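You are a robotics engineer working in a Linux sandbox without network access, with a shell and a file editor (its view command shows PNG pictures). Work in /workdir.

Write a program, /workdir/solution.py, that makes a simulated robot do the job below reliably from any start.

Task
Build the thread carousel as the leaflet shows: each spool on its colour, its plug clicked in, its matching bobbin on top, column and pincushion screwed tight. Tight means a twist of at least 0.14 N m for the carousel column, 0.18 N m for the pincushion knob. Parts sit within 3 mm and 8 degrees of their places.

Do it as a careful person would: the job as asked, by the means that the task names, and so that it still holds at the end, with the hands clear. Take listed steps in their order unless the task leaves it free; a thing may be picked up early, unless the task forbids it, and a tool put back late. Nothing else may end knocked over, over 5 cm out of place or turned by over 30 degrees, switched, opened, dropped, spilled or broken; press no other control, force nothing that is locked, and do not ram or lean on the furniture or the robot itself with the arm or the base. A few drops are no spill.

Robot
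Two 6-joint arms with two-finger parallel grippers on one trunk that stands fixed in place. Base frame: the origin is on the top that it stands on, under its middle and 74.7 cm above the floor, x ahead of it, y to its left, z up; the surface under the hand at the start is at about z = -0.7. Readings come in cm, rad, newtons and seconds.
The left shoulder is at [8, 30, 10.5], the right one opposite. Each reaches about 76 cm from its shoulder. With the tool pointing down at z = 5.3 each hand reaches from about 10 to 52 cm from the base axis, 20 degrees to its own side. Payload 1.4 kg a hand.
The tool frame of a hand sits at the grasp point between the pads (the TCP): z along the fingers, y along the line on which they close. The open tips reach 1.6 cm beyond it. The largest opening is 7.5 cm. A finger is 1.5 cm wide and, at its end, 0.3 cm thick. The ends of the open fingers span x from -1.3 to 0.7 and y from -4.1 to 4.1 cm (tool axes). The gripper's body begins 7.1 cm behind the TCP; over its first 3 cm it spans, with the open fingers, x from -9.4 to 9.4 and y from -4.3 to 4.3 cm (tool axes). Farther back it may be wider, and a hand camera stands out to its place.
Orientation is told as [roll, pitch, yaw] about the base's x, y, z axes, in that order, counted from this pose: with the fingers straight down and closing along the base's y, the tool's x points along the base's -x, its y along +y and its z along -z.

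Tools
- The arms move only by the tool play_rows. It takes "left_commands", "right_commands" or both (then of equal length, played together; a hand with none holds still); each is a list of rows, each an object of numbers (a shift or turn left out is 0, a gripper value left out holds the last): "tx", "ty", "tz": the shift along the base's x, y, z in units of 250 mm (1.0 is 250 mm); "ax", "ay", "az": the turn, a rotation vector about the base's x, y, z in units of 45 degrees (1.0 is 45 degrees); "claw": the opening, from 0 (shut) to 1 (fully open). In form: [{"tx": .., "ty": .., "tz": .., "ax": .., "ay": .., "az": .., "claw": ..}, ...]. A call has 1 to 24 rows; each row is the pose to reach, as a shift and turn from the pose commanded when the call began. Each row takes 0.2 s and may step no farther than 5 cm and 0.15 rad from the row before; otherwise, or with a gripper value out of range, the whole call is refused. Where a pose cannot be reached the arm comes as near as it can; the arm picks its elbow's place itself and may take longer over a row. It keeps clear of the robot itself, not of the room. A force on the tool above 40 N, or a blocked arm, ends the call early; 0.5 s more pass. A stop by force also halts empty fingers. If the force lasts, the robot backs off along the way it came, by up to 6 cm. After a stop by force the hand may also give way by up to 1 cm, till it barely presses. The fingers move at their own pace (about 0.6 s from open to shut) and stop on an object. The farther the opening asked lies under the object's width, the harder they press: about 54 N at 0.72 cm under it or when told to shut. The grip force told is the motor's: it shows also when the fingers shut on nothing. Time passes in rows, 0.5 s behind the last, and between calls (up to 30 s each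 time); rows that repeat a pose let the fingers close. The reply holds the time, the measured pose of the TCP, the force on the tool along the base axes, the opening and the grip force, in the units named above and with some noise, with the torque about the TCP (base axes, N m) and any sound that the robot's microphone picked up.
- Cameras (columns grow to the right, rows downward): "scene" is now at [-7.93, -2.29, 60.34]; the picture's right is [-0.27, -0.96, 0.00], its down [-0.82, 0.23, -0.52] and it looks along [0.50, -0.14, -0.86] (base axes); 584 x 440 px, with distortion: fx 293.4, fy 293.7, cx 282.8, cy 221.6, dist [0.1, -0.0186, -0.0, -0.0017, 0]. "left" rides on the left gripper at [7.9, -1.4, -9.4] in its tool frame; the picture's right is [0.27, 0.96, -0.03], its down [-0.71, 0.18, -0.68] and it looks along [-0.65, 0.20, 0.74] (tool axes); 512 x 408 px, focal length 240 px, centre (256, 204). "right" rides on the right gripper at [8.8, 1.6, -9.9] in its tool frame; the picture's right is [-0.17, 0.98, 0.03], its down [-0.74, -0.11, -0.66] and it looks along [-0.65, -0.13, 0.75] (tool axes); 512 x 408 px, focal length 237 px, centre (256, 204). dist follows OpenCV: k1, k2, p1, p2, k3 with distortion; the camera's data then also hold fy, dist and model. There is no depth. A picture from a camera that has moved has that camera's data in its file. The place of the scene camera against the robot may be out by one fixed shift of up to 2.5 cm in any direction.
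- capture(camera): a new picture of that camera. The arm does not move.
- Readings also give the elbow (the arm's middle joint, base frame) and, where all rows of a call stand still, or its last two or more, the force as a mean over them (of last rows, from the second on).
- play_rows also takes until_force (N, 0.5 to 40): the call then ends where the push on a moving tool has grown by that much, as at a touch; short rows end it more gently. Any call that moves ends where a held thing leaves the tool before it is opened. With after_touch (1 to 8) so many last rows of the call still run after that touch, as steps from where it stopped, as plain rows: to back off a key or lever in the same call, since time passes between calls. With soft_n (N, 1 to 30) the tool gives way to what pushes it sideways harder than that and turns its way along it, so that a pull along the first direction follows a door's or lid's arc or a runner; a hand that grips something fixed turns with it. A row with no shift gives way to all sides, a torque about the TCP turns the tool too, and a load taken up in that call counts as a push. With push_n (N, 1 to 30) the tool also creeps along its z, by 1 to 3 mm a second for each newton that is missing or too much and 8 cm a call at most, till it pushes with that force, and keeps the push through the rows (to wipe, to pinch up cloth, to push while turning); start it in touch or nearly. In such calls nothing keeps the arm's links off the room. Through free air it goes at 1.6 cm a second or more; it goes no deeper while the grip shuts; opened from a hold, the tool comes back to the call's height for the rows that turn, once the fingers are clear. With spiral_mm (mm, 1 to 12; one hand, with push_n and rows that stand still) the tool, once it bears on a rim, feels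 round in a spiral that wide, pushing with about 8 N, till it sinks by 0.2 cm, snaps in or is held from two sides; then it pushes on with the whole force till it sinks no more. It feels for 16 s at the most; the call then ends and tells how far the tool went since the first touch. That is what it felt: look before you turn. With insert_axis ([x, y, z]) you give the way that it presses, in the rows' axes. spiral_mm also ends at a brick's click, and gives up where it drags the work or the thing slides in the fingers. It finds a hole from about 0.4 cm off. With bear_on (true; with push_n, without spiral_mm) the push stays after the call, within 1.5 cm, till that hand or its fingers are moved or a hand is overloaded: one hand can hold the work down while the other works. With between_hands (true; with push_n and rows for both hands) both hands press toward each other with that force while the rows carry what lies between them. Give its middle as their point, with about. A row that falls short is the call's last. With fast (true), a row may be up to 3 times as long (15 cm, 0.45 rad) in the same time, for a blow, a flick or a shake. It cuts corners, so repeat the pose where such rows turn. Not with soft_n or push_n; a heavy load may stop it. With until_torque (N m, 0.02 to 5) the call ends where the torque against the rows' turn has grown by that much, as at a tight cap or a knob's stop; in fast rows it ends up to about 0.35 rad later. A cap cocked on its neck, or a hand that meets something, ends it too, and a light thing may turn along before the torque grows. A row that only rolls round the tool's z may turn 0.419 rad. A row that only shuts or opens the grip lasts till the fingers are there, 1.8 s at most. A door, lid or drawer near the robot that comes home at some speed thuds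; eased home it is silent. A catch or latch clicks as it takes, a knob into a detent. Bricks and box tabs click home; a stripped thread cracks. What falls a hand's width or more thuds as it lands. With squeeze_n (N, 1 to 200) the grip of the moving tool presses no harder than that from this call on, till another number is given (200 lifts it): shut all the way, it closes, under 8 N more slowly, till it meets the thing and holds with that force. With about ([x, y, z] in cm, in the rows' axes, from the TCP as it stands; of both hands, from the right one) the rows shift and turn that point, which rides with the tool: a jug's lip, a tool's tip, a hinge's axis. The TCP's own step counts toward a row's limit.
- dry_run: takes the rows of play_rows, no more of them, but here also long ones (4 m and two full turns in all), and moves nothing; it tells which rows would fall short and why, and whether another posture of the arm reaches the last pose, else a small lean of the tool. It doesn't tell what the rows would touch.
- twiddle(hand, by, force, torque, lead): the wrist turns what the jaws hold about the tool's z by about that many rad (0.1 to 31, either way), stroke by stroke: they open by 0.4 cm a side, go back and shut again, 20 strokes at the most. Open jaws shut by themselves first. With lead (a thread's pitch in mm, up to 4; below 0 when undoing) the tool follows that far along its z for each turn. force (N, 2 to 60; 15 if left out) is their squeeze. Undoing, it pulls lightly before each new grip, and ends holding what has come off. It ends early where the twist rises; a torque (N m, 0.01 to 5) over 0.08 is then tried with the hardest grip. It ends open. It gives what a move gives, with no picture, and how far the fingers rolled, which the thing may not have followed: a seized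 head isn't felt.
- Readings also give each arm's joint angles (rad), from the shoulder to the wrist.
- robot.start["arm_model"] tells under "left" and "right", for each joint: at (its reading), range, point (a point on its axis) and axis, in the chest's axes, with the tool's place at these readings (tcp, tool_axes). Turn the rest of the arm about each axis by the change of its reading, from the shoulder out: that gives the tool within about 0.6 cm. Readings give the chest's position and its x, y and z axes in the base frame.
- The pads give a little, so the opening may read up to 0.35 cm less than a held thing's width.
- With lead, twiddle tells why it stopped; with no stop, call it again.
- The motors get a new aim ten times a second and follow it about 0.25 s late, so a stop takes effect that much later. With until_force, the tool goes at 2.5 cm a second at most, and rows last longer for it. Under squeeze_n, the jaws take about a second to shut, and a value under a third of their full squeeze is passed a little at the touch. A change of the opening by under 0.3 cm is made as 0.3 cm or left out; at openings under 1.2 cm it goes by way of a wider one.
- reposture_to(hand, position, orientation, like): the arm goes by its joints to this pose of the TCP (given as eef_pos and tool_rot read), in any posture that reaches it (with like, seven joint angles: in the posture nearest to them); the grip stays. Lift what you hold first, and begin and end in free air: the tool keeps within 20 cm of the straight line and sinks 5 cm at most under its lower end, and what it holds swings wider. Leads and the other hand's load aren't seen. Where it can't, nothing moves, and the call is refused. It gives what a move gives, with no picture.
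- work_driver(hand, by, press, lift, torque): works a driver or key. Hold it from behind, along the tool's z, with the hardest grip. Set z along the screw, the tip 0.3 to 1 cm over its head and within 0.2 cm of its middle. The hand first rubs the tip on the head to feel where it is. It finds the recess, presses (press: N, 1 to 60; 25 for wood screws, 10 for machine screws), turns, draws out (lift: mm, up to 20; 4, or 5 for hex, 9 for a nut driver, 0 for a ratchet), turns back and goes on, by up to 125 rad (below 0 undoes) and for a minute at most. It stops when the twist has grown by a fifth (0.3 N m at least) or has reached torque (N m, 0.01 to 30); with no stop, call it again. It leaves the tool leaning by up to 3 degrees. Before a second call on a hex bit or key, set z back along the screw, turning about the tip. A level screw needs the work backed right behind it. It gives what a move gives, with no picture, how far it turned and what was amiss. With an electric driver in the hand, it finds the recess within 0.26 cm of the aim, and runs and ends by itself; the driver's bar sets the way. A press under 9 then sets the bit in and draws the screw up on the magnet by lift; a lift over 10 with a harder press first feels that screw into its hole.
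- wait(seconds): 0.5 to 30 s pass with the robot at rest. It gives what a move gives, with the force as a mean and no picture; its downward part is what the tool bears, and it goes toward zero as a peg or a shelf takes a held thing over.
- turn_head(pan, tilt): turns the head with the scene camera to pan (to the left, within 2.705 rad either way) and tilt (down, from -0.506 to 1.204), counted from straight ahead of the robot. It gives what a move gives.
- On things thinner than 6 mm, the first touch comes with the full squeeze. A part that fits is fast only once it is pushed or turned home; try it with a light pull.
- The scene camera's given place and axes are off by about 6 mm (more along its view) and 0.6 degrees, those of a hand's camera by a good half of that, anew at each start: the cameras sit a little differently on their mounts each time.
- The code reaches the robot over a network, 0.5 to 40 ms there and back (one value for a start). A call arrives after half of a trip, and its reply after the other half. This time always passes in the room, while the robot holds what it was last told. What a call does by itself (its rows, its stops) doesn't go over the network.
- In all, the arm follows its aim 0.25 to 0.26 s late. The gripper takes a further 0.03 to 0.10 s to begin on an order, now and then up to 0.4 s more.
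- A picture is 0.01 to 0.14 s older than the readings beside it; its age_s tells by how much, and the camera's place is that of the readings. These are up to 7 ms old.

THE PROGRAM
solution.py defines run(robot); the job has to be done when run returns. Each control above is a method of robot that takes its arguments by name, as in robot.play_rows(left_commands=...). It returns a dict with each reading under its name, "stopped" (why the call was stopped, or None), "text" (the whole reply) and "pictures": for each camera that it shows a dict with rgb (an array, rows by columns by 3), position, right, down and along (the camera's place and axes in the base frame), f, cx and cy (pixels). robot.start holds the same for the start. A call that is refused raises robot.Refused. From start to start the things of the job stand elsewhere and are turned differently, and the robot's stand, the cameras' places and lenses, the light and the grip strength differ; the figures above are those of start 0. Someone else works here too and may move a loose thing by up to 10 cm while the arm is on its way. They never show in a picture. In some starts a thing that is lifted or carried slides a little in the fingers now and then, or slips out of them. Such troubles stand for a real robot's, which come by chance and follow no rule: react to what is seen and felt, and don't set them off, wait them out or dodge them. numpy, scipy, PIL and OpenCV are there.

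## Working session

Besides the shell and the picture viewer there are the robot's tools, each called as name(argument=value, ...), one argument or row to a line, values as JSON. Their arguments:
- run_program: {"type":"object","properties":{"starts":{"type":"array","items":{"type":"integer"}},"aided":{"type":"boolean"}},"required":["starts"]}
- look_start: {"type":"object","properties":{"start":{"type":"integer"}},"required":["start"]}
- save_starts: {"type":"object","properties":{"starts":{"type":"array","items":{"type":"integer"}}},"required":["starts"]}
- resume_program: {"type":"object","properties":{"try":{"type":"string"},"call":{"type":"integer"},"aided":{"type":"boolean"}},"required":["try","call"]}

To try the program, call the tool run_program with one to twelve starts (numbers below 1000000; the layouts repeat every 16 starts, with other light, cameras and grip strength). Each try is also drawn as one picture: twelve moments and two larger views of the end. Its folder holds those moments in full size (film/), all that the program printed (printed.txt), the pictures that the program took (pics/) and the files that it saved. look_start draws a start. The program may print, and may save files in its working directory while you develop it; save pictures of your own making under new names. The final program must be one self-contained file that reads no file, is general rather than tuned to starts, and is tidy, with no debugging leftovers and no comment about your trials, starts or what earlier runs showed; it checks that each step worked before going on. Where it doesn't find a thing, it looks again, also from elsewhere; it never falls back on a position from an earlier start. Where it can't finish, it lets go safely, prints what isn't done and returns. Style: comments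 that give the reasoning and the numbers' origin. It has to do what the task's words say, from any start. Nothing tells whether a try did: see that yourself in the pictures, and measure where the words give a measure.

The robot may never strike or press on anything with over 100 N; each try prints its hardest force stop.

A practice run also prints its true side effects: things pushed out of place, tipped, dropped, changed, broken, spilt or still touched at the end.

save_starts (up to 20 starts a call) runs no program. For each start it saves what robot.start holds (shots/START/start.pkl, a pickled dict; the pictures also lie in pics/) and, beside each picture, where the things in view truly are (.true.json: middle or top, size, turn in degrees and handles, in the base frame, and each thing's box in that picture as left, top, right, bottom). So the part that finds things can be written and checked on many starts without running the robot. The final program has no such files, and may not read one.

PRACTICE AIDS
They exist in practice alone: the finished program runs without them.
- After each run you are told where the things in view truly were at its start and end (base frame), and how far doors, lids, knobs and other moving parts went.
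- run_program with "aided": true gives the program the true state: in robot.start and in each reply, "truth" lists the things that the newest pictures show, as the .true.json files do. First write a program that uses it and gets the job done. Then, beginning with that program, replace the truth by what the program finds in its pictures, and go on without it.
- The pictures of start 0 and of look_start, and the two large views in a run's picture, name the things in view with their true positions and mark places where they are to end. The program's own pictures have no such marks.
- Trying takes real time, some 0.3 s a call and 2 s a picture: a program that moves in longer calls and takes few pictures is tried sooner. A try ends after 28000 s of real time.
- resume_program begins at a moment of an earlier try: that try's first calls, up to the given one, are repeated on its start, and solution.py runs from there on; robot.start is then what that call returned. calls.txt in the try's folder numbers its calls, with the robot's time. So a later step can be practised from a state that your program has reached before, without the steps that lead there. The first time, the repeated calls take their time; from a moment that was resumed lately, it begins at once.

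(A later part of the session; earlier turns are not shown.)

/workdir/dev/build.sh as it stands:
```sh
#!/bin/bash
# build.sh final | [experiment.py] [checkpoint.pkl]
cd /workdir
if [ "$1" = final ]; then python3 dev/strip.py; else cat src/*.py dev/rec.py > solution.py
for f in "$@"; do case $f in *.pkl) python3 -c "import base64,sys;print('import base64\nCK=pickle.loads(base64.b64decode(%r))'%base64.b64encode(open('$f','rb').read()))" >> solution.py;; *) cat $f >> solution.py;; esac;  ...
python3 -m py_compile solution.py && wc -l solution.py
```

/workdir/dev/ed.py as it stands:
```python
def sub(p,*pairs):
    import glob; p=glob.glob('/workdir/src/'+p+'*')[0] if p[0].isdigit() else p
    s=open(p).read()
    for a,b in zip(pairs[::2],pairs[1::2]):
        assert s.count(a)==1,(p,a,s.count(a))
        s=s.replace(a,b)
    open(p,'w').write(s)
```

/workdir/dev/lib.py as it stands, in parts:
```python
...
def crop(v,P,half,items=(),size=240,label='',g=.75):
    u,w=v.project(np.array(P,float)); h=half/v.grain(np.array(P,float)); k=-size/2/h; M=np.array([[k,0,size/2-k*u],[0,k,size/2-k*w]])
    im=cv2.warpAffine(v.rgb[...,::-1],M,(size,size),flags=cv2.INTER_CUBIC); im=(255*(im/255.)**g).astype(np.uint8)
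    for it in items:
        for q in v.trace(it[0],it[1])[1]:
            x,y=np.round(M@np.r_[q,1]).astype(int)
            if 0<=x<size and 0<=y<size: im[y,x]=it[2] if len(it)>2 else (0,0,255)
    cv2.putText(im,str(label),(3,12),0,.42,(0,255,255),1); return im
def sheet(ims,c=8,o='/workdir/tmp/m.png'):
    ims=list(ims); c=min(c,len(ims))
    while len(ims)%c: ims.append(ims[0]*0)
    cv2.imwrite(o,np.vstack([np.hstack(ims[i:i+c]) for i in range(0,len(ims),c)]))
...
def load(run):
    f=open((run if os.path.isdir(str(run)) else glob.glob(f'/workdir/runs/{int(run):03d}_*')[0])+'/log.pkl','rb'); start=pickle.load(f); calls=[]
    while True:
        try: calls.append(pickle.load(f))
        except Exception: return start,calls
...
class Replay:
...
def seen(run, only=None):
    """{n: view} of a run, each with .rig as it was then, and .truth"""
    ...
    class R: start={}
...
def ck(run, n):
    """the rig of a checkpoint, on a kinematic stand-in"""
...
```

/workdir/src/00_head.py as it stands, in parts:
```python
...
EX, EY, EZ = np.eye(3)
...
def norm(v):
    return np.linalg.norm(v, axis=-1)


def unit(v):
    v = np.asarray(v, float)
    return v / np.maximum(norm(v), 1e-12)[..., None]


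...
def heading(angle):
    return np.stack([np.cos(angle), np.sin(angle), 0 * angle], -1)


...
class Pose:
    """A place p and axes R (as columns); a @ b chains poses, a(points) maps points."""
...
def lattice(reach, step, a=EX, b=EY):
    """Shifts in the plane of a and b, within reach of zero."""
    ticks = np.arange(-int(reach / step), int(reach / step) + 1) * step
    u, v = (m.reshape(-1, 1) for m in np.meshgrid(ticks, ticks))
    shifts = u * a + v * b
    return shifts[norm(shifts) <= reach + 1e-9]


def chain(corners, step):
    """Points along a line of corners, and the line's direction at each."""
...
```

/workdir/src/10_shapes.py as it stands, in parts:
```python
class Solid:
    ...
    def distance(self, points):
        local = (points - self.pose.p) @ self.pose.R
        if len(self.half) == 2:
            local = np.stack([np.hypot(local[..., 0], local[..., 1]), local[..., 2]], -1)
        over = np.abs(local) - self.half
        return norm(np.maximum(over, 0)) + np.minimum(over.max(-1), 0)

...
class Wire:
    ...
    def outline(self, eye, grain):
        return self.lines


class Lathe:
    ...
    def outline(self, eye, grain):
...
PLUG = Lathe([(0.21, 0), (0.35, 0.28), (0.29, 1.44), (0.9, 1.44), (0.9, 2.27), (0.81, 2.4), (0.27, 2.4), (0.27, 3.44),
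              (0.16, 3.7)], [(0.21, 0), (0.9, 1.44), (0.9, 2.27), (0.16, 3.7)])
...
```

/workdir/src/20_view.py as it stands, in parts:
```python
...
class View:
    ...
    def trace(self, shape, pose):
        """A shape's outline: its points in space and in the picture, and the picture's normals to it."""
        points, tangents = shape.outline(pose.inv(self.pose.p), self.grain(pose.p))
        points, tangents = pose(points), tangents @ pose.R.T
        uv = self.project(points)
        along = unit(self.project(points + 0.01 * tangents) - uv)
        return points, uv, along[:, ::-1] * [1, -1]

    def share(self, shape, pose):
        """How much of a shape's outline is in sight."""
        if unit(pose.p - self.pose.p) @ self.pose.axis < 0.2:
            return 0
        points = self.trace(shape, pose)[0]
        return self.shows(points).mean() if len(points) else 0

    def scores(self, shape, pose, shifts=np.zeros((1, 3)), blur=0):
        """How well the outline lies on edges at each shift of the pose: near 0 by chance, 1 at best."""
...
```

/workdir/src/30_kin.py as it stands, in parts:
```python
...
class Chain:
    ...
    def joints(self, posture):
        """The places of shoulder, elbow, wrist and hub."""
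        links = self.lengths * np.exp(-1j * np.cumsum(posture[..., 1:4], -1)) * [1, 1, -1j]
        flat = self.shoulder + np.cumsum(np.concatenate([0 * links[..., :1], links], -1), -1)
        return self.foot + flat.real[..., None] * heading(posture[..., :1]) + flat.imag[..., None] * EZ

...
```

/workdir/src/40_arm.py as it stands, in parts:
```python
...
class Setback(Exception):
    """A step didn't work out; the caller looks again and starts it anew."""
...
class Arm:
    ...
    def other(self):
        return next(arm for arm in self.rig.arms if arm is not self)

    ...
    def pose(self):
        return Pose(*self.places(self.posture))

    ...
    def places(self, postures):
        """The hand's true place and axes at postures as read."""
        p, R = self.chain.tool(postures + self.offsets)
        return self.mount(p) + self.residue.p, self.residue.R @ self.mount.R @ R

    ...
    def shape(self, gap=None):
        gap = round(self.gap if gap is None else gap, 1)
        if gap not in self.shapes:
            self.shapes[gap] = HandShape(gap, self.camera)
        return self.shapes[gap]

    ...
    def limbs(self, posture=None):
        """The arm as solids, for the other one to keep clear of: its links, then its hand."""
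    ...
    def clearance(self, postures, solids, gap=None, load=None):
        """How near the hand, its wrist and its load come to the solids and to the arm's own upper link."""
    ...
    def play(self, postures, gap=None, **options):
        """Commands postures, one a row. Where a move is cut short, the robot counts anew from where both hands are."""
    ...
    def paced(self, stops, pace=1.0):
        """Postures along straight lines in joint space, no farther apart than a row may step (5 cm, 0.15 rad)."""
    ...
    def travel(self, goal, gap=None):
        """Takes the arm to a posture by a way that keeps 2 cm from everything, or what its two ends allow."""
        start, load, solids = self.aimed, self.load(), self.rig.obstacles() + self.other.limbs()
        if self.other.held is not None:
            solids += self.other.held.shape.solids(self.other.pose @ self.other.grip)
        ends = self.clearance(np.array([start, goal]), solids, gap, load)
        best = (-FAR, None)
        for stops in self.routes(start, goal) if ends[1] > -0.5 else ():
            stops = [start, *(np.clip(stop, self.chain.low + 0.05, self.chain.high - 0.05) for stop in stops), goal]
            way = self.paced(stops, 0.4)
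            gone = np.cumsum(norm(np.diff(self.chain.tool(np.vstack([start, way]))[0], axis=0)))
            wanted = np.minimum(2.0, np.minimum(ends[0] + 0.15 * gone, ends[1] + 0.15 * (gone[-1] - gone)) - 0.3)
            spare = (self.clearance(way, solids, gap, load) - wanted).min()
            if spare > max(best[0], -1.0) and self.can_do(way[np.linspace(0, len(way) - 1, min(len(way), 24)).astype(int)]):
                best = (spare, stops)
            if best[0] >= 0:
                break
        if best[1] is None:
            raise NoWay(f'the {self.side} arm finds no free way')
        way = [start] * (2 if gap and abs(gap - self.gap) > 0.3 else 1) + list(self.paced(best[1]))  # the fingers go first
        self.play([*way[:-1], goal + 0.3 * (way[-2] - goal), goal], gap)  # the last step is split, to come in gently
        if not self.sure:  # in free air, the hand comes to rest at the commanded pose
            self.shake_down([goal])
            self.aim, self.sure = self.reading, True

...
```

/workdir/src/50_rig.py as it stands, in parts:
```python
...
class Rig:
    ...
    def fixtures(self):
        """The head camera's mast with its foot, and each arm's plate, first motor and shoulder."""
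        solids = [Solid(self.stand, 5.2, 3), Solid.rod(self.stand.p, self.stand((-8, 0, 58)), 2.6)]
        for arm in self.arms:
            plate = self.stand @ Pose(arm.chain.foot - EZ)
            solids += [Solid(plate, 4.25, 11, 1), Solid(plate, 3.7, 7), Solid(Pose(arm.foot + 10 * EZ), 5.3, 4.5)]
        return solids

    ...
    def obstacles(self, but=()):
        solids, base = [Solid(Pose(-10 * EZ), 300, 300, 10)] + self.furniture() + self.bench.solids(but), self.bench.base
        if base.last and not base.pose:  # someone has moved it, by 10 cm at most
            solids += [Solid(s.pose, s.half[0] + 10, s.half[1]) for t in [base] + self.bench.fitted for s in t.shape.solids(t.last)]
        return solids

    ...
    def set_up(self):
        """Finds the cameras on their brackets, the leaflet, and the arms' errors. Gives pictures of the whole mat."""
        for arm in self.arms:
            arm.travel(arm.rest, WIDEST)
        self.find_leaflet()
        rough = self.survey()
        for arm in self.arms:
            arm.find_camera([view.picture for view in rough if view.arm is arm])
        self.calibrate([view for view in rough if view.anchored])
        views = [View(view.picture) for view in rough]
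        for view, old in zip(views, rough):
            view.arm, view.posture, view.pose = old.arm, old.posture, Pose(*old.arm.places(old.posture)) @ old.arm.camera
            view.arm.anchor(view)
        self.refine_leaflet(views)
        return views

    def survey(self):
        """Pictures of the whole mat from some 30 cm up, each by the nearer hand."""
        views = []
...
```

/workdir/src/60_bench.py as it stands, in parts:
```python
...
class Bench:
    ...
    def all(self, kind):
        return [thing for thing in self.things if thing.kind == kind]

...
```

```bash
cd /workdir && cat > tmp/a.py <<'E'
exec(open('dev/lib.py').read())
rig,slots=ck('031_start77',476); arm=rig.arms[1]
Q,A,B,C=pickle.load(open('runs/032_start77/out.pkl','rb')); Q=np.array(Q)
a,c=(np.array(['no clear' in t for t in X]) for X in (A,C))
print(a.sum(),c[:150].sum(),c.sum())
F=rig.fixtures(); cl=arm.clearance(Q,F,3.2)
for lo in np.arange(-1,4,.5): m=(cl>lo)&(cl<=lo+.5); print(lo,m.sum(),c[m].sum(),sum('every' in C[k] for k in np.nonzero(m)[0]))
# as read (no offsets), in the base frame
arm.offsets=arm.offsets*0; arm.residue=Pose(); arm.mount=rig.stand
F=rig.fixtures(); cl=arm.clearance(Q,F,3.2)
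print('as read')
for lo in np.arange(-2,5,.5): m=(cl>lo)&(cl<=lo+.5); print(lo,m.sum(),c[m].sum(),sum('every' in C[k] for k in np.nonzero(m)[0]))
balls=arm.shape(3.2).balls; p,R=arm.places(Q); pts=p[:,None]+balls[:,:3]@R.transpose(0,2,1)
J=arm.mount(arm.chain.joints(Q)); link=unit(J[:,1]-J[:,0])[:,None]; h=pts-J[:,:1]; al=np.clip((h*link).sum(2),0,26.4)
D=np.stack([F[5].distance(pts),F[6].distance(pts),F[7].distance(pts),norm(h-al[...,None]*link)-3.2],-1)-balls[:,3,None]
for k in np.nonzero(c&(cl>.3))[0]:
    i,j=np.unravel_index(D[k].argmin(),D[k].shape); print(round(cl[k],1),['plate','motor','shoulder','link'][j],balls[i].round(1),D[k].min(0).round(1),round(al[k,i],1),Q[k].round(1), C[k][29:42])
E
python3 tmp/a.py | cut -c1-170
```

```text
69 32 119
-1.0 63 40 13
-0.5 62 34 18
0.0 52 19 20
0.5 50 11 25
1.0 55 8 31
1.5 47 2 23
2.0 42 2 21
2.5 44 2 29
3.0 39 0 28
3.5 46 1 32
as read
-2.0 0 0 0
-1.5 20 15 3
-1.0 52 31 8
-0.5 61 35 16
0.0 58 16 30
0.5 52 7 28
1.0 50 8 22
1.5 46 0 24
2.0 45 5 27
2.5 42 1 30
3.0 38 1 25
3.5 34 0 25
4.0 2 0 2
4.5 0 0 0
0.3 plate [0.5 1.6 1.6 0. ] [0.3 2.8 2.8 3.7] 0.0 [ 0.4 -1.3  2.2 -0.1  0.   1.3] row 2, 3, 4 (
2.8 shoulder [ 8.9  1.2 -9.7  2.4] [2.9 5.8 2.8 3.1] 5.5 [ 1.  -1.5  2.  -0.   0.3 -0.7] row 4 (row 4:
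0.6 plate [-0.8 -1.9  1.6  0. ] [0.6 1.  0.8 2. ] 0.0 [-0.9 -1.4  2.1  0.   0.2 -1.2] row 4 (row 4:
0.4 shoulder [ 8.9  1.2 -9.7  2.4] [0.6 2.  0.4 1.4] 0.0 [ 0.2 -1.5  2.3 -0.1  0.6 -1.3] row 4 (row 4:
1.0 shoulder [ 8.9  1.2 -9.7  2.4] [1.6 3.6 1.  1.5] 5.6 [-0.4 -1.6  2.2 -0.2 -0.3 -0.5] row 4 (row 4:
3.3 shoulder [-2.  -5.2 -6.1  0. ] [3.5 4.7 3.3 3.6] 0.0 [-1.1 -1.6  2.2 -0.1  0.1  1.4] row 2, 3, 4 (
0.4 plate [-0.8  1.9  1.6  0. ] [0.5 7.5 3.5 1. ] 0.0 [ 1.6 -1.1  1.9 -0.1 -0.4  0. ] row 4 (row 4:
1.2 shoulder [ 1.   5.9 -6.5  0. ] [2.6 4.6 1.2 1.5] 0.0 [ 0.6 -1.8  2.2 -0.1  0.5 -1.2] row 4 (row 4:
2.2 shoulder [ 8.9  1.2 -9.7  2.4] [2.3 6.1 2.2 2.2] 5.5 [ 1.1 -1.5  2.  -0.1  0.1 -0.5] row 4 (row 4:
1.0 shoulder [-9.4 -5.  -7.   0. ] [5.6 3.1 1.  1.1] 0.0 [-1.8 -2.   2.4 -0.3  0.5  1.8] row 1, 2, 3, 
0.7 shoulder [ 0.6  2.2 -0.1  0. ] [1.7 1.4 0.7 1.7] 0.0 [ 0.8 -1.6  2.2  0.1  0.3 -1.8] row 4 (row 4:
0.8 shoulder [ 0.8 -4.2 -4.2  0. ] [6.8 2.9 0.8 1.1] 1.0 [-2.  -1.7  2.1  0.1  0.3  0.2] row 2, 3, 4 (
2.1 plate [ 8.9  1.2 -9.7  2.4] [2.1 4.5 3.  5.1] 0.0 [ 1.1 -1.5  2.2 -0.2 -0.8  1.1] row 2, 3, 4 (
1.1 shoulder [ 1.  -5.9 -6.5  0. ] [3.  4.6 1.1 1.5] 0.8 [-0.5 -1.8  2.2 -0.  -0.5  1.3] row 2, 3, 4 (
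2.1 plate [ 0.8 -4.2 -4.2  0. ] [2.1 5.  3.4 4.8] 0.0 [-1.7 -2.2  2.6 -0.9  0.5  0.8] row 1, 2, 3, 
0.4 plate [-0.8  1.6  1.6  0. ] [0.4 4.5 1.6 2.1] 0.0 [-1.8 -1.8  2.3 -0.2  0.1  1.1] row 2, 3, 4 (
2.4 plate [-1.3 -2.2 -0.1  0. ] [2.4 4.9 2.9 3.3] 0.0 [-1.9 -2.1  2.5 -0.5  0.4  1.1] row 1, 2, 3, 
0.4 shoulder [ 8.9  1.2 -9.7  2.4] [6.4 3.1 0.4 1.5] 5.6 [ 1.  -2.1  2.2  0.1 -0.3  0.7] row 2, 3, 4 (
0.4 plate [-0.8  1.9  1.6  0. ] [0.4 2.4 1.2 1.9] 0.0 [-1.2 -1.5  2.2 -0.1 -0.2  0.5] row 2, 3, 4 (
0.6 shoulder [-2.   5.2 -6.1  0. ] [1.7 1.8 0.6 0.8] 0.0 [-0.2 -1.8  2.3 -0.   0.1 -1.7] row 4 (row 4:
1.0 shoulder [ 8.9  1.2 -9.7  2.4] [3.4 2.6 1.  3.4] 0.0 [-0.1 -2.4  2.6 -0.8 -0.2 -0.6] row 4 (row 4:
1.2 link [ 8.9  1.2 -9.7  2.4] [4.  5.4 3.8 1.2] 9.3 [ 1.1 -1.4  2.   0.1 -0.1  0.2] row 4 (row 4:
1.2 link [ 8.9  1.2 -9.7  2.4] [4.3 4.4 2.8 1.2] 8.8 [-1.2 -1.5  2.   0.1 -0.1  0.3] row 3, 4 (row
0.4 shoulder [-5.  -4.9 -6.3  0. ] [4.8 3.1 0.4 0.6] 0.0 [-0.9 -2.   2.3 -0.1  0.1  1.6] row 2, 3, 4 (
0.5 link [-9.4 -5.  -7.   0. ] [5.2 4.3 0.6 0.5] 2.1 [-0.2 -1.4  2.3  0.1  0.5  2. ] row 1, 2, 3, 
0.3 plate [0.6 1.9 1.6 0. ] [0.3 2.2 1.9 2.6] 0.0 [-1.1 -1.5  2.1  0.  -0.2  1.5] row 2, 3, 4 (
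1.2 plate [-0.8 -1.6  1.6  0. ] [1.2 6.  4.9 4.9] 0.0 [-0.6 -1.3  2.1 -0.1 -0.2 -1. ] row 4 (row 4:
0.4 shoulder [ 1.   5.9 -6.5  0. ] [1.1 2.8 0.4 1.1] 0.0 [ 1.1 -2.   2.4 -0.3  0.  -0.8] row 4 (row 4:
2.0 shoulder [ 0.6 -1.9  1.6  0. ] [3.8 3.6 2.  2.7] 0.0 [-0.8 -1.6  2.1  0.1 -0.3  1.3] row 2, 3, 4 (
1.4 plate [-0.8  1.6  1.6  0. ] [1.4 3.  1.8 2.1] 0.0 [-0.9 -1.7  2.2 -0.  -0.2  1.5] row 2, 3, 4 (
0.5 shoulder [ -5.4   5.  -10.1   0. ] [1.4 3.5 0.5 0.9] 0.0 [ 1.1 -2.3  2.5 -0.3  0.2 -1.8] row 4 (row 4:
1.3 shoulder [  0.1   5.  -10.1   0. ] [4.3 3.6 1.3 1.8] 1.4 [ 1.4 -1.9  2.4 -0.2 -0.7 -0.9] row 4 (row 4:
```

```bash
cd /workdir && cat > tmp/a.py <<'E'
exec(open('dev/lib.py').read())
V=seen('runs/031_start65',[568,571]); v=V[571]; b=v.rig.bench; k=b.all('knob')[0]
print(k.pose.p,k.pose.axis,v.scores(k.shape,k.pose),v.scores(k.shape,k.pose,lattice(.6,.1)).max(),len(v.trace(k.shape,k.pose)[0]),v.share(k.shape,k.pose),norm(k.pose.p-v.pose.p), k.score)
sheet([crop(v,k.pose.p,5,[(k.shape,k.pose)],400),crop(v,k.pose.p,5,[],400)])
E
python3 tmp/a.py; sed -n 1,162p src/10_shapes.py
```

```text
[40.83 -8.67  2.48] [-0. -0.  1.] [0.97] 0.11890464551522689 8 1.0 17.942114036901053 0.9720454770869797

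class Solid:
    """A box, or with two half sizes a cylinder along z, for clearance checks."""

    def __init__(self, pose, *half):
        self.pose, self.half = pose, np.array(half, float)

    @classmethod
    def rod(cls, a, b, radius):
        return cls(Pose((a + b) / 2, swing(EZ, unit(b - a))), radius, norm(b - a) / 2 + 0.8 * radius)

    def distance(self, points):
        local = (points - self.pose.p) @ self.pose.R
        if len(self.half) == 2:
            local = np.stack([np.hypot(local[..., 0], local[..., 1]), local[..., 2]], -1)
        over = np.abs(local) - self.half
        return norm(np.maximum(over, 0)) + np.minimum(over.max(-1), 0)

    def corners(self):
        if len(self.half) == 2:
            return self.pose(np.vstack([ring(end * self.half[1] * EZ, self.half[0], 0.4)[0] for end in (1, -1)]))
        return self.pose(np.array(list(itertools.product((1, -1), repeat=3))) * self.half)


# ---------------------------------------------------------------- the things' shapes
# All sizes are in cm, measured in hand-camera pictures against the mat's grid.

class Wire:
    """A shape whose outline is a fixed set of lines."""

    def __init__(self, outlines, least_seen=0.5):
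        self.lines = joined(outlines)
        self.least_seen = least_seen  # scores are taken over at least this share of the outline

    def outline(self, eye, grain):
        return self.lines


class Lathe:
    """A turned part: (radius, height) corners from its foot up, and the circles that show as edges.

    Its frame has z along the axis, upward as it is fitted, and its origin half way up.
    """
    least_seen = 0.6

    def __init__(self, profile, circles, hollow=None):
        self.height = profile[-1][1]
        self.profile = np.array(profile, float) - [0, self.height / 2]
        self.circles = np.array(circles, float) - [0, self.height / 2]
        self.hollow = hollow  # a circle that is seen through the open top
        self.radius = self.profile[:, 0].max()
        self.levels = self.profile[:, 1] + 1e-6 * np.arange(len(profile))

    def at(self, height):
        """The point of the axis at a height over the foot."""
        return (height - self.height / 2) * EZ

    def radius_at(self, z):
        return np.interp(z, self.levels, self.profile[:, 0], left=0, right=0)

    def solids(self, pose):
        """One cylinder for each stretch between the profile's shoulders."""
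        change = np.diff(self.profile, axis=0)
        cuts = 1 + np.nonzero((change[:, 1] == 0) & (np.abs(change[:, 0]) > 0.3))[0]
        return [Solid(pose @ Pose(EZ * (part[0, 1] + part[-1, 1]) / 2), part[:, 0].max(), np.ptp(part[:, 1]) / 2)
                for part in np.split(self.profile, cuts)]

    def outline(self, eye, grain):
        step = max(2 * grain, (self.height + 2 * self.radius) / 70)
        lines = [ring(z * EZ, r, step) for r, z in self.circles]
        bearing, away = np.arctan2(eye[1], eye[0]), max(norm(eye[:2]), 1e-6)
        for (r0, z0), (r1, z1) in zip(self.profile, self.profile[1:]):
            if z1 > z0 and r0 > 0:  # a cone's contour: the two lines along which its face is edge-on to the eye
                cosine = (r0 + (r1 - r0) * (eye[2] - z0) / (z1 - z0)) / away
                for side in (1, -1) if abs(cosine) < 1 else ():
                    out = heading(bearing + side * np.arccos(cosine))
                    lines.append(chain([r0 * out + z0 * EZ, r1 * out + z1 * EZ], step))
        points, tangents = joined(lines)
        way = points[:, None] + unit(eye - points)[:, None] * np.geomspace(0.06, self.height + self.radius, 22)[:, None]
        seen = (norm(way[..., :2]) > self.radius_at(way[..., 2]) - 0.02).all(1)
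        lines = [(points[seen], tangents[seen])]
        if self.hollow and eye[2] > 0.6 * away:
            lines.append(ring(self.at(self.hollow[1]), self.hollow[0], step / 2))
        return joined(lines)


class Bar:
    """A rectangular block with its length along z."""
    least_seen = 0.5

    def __init__(self, *size):
        self.half = np.array(size) / 2
        self.height, self.radius = size[2], max(size[:2]) / 2

    def radius_at(self, z):
        return self.half[:2].min() + 0 * z

    def solids(self, pose):
        return [Solid(pose, *self.half)]

    def outline(self, eye, grain):
        lines = []
        for along, a, b in ((0, 1, 2), (1, 2, 0), (2, 0, 1)):
            for sa, sb in itertools.product((1, -1), repeat=2):
                if sa * eye[a] > self.half[a] or sb * eye[b] > self.half[b]:
                    middle = sa * np.eye(3)[a] + sb * np.eye(3)[b]
                    lines.append(chain([(middle + end * np.eye(3)[along]) * self.half for end in (1, -1)], 0.4))
        return joined(lines)


SPOOL = Lathe([(1.65, 0), (1.65, 0.33), (1.53, 0.33), (1.53, 4.17), (1.65, 4.17), (1.65, 4.5)],
              [(1.65, 0), (1.53, 0.33), (1.65, 4.17), (1.65, 4.5), (1.43, 4.5), (0.62, 4.5), (0.43, 4.5)])
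BOBBIN = Lathe([(0, 0), (0, 0.09), (0.95, 0.09), (0.95, 1.08), (0, 1.08), (0, 1.17)],  # its flanges are clear
               [(0.95, 0.09), (0.95, 1.08), (0.4, 1.08)])
PLUG = Lathe([(0.21, 0), (0.35, 0.28), (0.29, 1.44), (0.9, 1.44), (0.9, 2.27), (0.81, 2.4), (0.27, 2.4), (0.27, 3.44),
              (0.16, 3.7)], [(0.21, 0), (0.9, 1.44), (0.9, 2.27), (0.16, 3.7)])
THIMBLE = Lathe([(0.99, 0), (0.72, 2.0)], [(0.99, 0), (0.72, 2.0)])
DISH = Lathe([(2.89, 0), (2.89, 1.4)], [(0.45, 0), (2.89, 0), (2.89, 1.4), (2.62, 1.4)], hollow=(0.45, 0.4))
COLUMN = Lathe([(1.6, 0), (1.6, 0.47), (0.91, 2.4), (1.25, 4.2), (1.25, 7.58), (1.49, 8.36), (1.49, 8.8), (0.36, 8.8),
                (0.36, 10.25)], [(1.6, 0), (1.49, 8.8), (0.36, 10.25)])
KNOB = Lathe([(1.19, 0), (1.19, 1.71), (2.09, 1.71), (2.09, 2.81), (2.13, 3.1), (2.06, 3.61), (1.85, 4.09), (1.5, 4.48),
              (1.05, 4.77), (0.3, 4.95)], [(1.19, 0), (2.09, 1.71), (2.09, 2.81)])
BLOCK = Bar(2.0, 4.5, 18.0)

# The base, with its origin on the mat: five posts on painted discs, the thimble's peg on its x axis.
BASE_RADIUS, DECK, PIN_TOP, PEG_TOP, STUD_TOP = 8.4, 2.0, 4.4, 3.6, 3.15
POSTS = 5.6 * heading(np.arange(5) * 72 * DEG) + DECK * EZ


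class Deck(Wire):
    height, radius = PIN_TOP, BASE_RADIUS

    def solids(self, pose):
        posts = [(POSTS[0], 0.57, PEG_TOP), (DECK * EZ, 0.4, STUD_TOP)] + [(post, 0.34, PIN_TOP) for post in POSTS[1:]]
        return [Solid(pose @ Pose(DECK / 2 * EZ), BASE_RADIUS, DECK / 2)] + [
            Solid(pose @ Pose(post + (top - DECK) / 2 * EZ), radius, (top - DECK) / 2) for post, radius, top in posts]


BASE = Deck([ring(POSTS[0], 1.39, 0.2), ring(1.7 * EZ, BASE_RADIUS, 0.6)] + [ring(p, 2.18, 0.2) for p in POSTS[1:]], 0.25)


class Assembly:
    """Upright round shapes, each with its pose, that hide parts of one another."""
    least_seen = 0.15

    def __init__(self, parts, drawn=None):
        self.parts, self.drawn = parts, drawn or parts

    def outline(self, eye, grain):
        lines = []
        for shape, pose in self.drawn:
            points, tangents = shape.outline(pose.inv(eye), grain)
            points, seen = pose(points), np.ones(len(points), bool)
            way = eye - points + 1e-9
            for solid in (s for other, place in self.parts if place is not pose for s in other.solids(place)):
                # Of the stretch of the sight line at the cylinder's height, the point nearest its axis.
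                start = solid.pose.p - points
                ends = np.sort(np.clip([(start[:, 2] + k * (solid.half[1] - 0.1)) / way[:, 2] for k in (1, -1)], 0.01, 1), 0)
                share = np.clip((start * way)[:, :2].sum(1) / norm(way[:, :2]) ** 2, *ends)
                seen &= (ends[0] == ends[1]) | (norm((share[:, None] * way - start)[:, :2]) > solid.half[0])
            lines.append((points[seen], tangents[seen] @ pose.R.T))
        return joined(lines)
```

View /workdir/tmp/m.png

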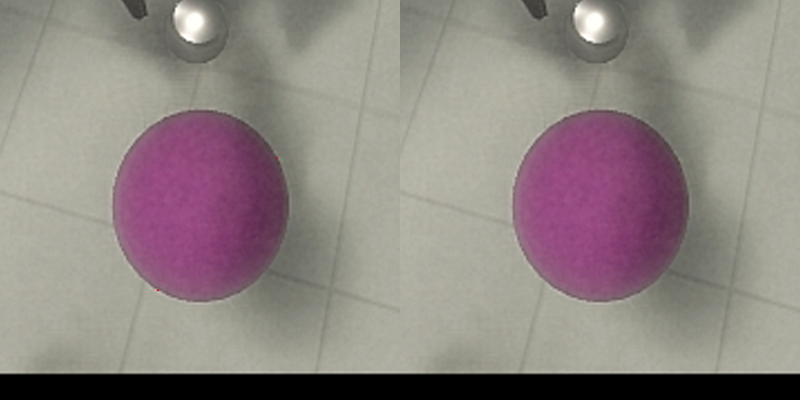

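```bash
cd /workdir && grep -n -A14 '^def ring' src/00_head.py; cat > tmp/p.py <<'E'
exec(open('dev/ed.py').read())
sub('10','''        for (r0, z0), (r1, z1) in zip(self.profile, self.profile[1:]):
            if z1 > z0 and r0 > 0:  # a cone's contour: the two lines along which its face is edge-on to the eye
                cosine = (r0 + (r1 - r0) * (eye[2] - z0) / (z1 - z0)) / away
                for side in (1, -1) if abs(cosine) < 1 else ():
                    out = heading(bearing + side * np.arccos(cosine))
                    lines.append(chain([r0 * out + z0 * EZ, r1 * out + z1 * EZ], step))
''','''        for side in (1, -1):  # the contour runs up each cone where its face is edge-on to the eye, and round to the next
            before = np.nan
            for (r0, z0), (r1, z1) in zip(self.profile, self.profile[1:]):
                cosine = (r0 + (r1 - r0) * (eye[2] - z0) / (z1 - z0)) / away if z1 > z0 and r0 > 0 else np.nan
                angle = np.arccos(np.clip(cosine, -1, 1))
                if abs(cosine) < 1:
                    out = heading(bearing + side * angle)
                    lines.append(chain([r0 * out + z0 * EZ, r1 * out + z1 * EZ], step))
                if (angle - before) * r0 > 2 * step:
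                    arc = bearing + side * np.arange(before, angle, step / r0)[1:]
                    lines.append((r0 * heading(arc) + z0 * EZ, heading(arc + np.pi / 2)))
                before = angle
''')
sub('40','''        start, load, solids = self.aimed, self.load(), self.rig.obstacles() + self.other.limbs()
''','''        start, load, solids = self.aimed, self.load(), self.rig.obstacles() + self.other.limbs()
        if gap and gap < self.gap - 0.15:  # the fingers close first and open last, so that the hand travels narrow
            self.play([start] * 2, gap)
''','''np.array([start, goal]), solids, gap, load)''','''np.array([start, goal]), solids, load=load)''',
'''self.clearance(way, solids, gap, load)''','''self.clearance(way, solids, load=load)''',
'''        way = [start] * (2 if gap and abs(gap - self.gap) > 0.3 else 1) + list(self.paced(best[1]))  # the fingers go first
        self.play([*way[:-1], goal + 0.3 * (way[-2] - goal), goal], gap)  # the last step is split, to come in gently
''','''        way = [start, *self.paced(best[1])]
        self.play([*way[:-1], goal + 0.3 * (way[-2] - goal), goal])  # the last step is split, to come in gently
        if gap and gap > self.gap + 0.15:
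            self.play([goal] * 2, gap)
''')
E
python3 tmp/p.py; cat > tmp/a.py <<'E'
exec(open('dev/lib.py').read())
V=seen('runs/031_start65',[571,563,85,89,95,662,680,700]); ims=[]
V.update(seen('runs/031_start65',range(640,720)))
for v in list(V.values())[:12]:
    b=v.rig.bench
    for k in b.all('knob')+b.all('column')+b.all('plug')[:1]:
        if k.pose and v.share(k.shape,k.pose)>.7 and norm(k.pose.p-v.pose.p)<25: ims.append(crop(v,k.pose.p,k.shape.height*.7,[(k.shape,k.pose)],300,round(v.scores(k.shape,k.pose)[0],2)))
sheet(ims[:12],4)
t=time.time()
for i in range(300): PLUG.outline(np.array([10,3,12.]),.08)
print((time.time()-t)/300)
E
python3 tmp/a.py
```

```text
105:def ring(centre, radius, step):
106-    angles = np.linspace(0, 2 * np.pi, max(8, round(2 * np.pi * radius / step)), endpoint=False)
107-    return centre + radius * heading(angles), heading(angles + np.pi / 2)
108-
109-
110-def joined(outlines):
111-    points, tangents = zip(*outlines)
112-    return np.vstack(points), np.vstack(tangents)
113-
0.000755764643351237
```

View /workdir/tmp/m.png

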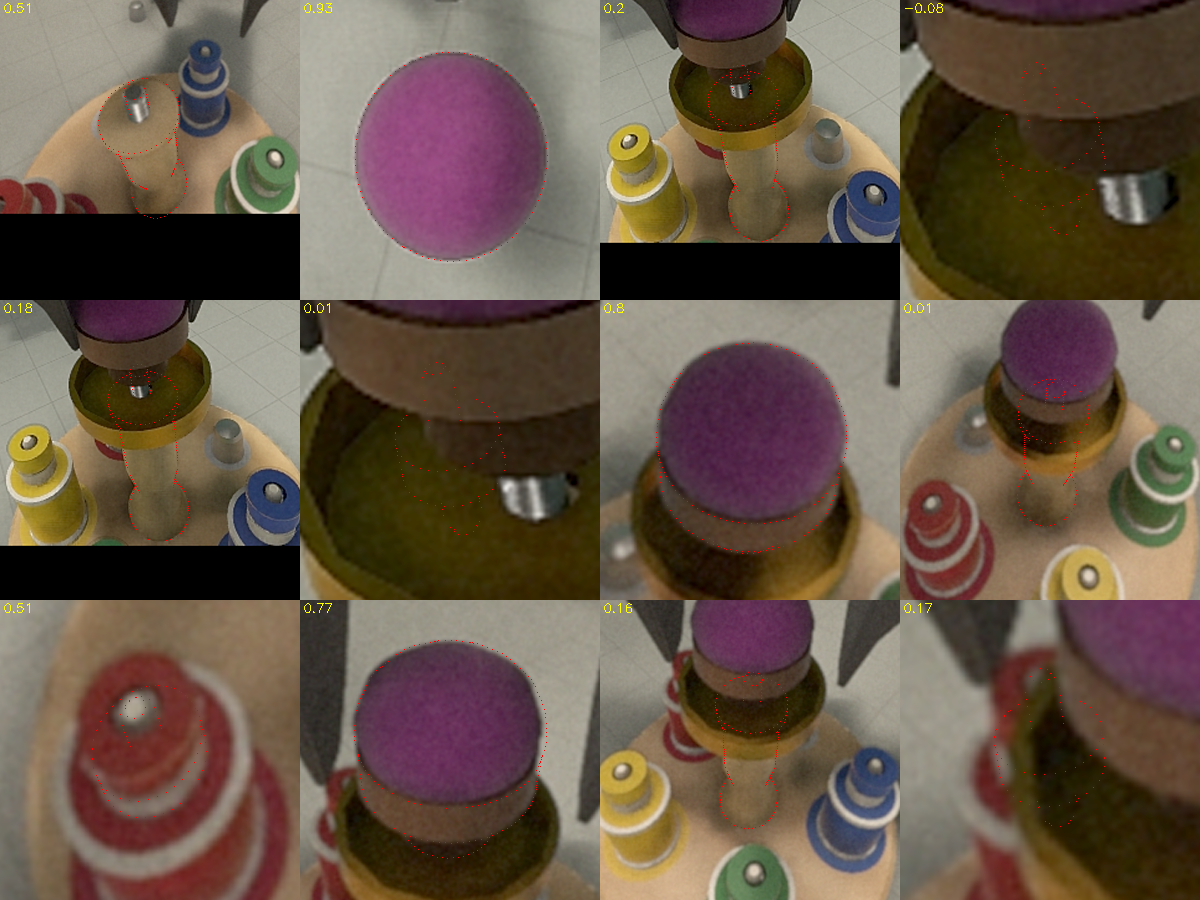

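```bash
cd /workdir && cat > tmp/p.py <<'E'
exec(open('dev/ed.py').read())
sub('80','''            return views
    raise Setback(f'the {thing} is not to be found')''','''            return views
    if thing is not bench.base:
        thing.last = None  # the next search favours no place
    raise Setback(f'the {thing} is not to be found')''')
E
python3 tmp/p.py; dev/build.sh && timeout 500 python3 dev/dry.py 13 11 2>&1 | tail -5 | cut -c1-200
```

```text
2234 solution.py
L11 rygb 835s cpu47 co3.4r70 Sr0/220 sp1.1r-20 sp1.5r-20 sp1.2r-10 sp3.5r-40> sp1.0r-10 pl3.7r94> pl1.9r60 pl3.8r-100> pl2.2r60 pl3.5r-110> pl2.4l60 pl2.1r60 bo1.2l-20 bo1.6l-20 bo1.2l-20 bo0.9r-10 th
L13 rygb 883s cpu48 co2.9r-50 Sr-10/210 sp1.4r-10 sp2.2l30 sp1.2l-20 sp1.8l-20 pl3.3l-100> pl2.2r60 pl4.3r80> pl2.9l60 pl3.5r-100> pl2.2r60 pl4.8r122s14> pl2.1r60 bo2.4l0> bo1.3r-20 bo1.2r-20 bo1.1l-2
```

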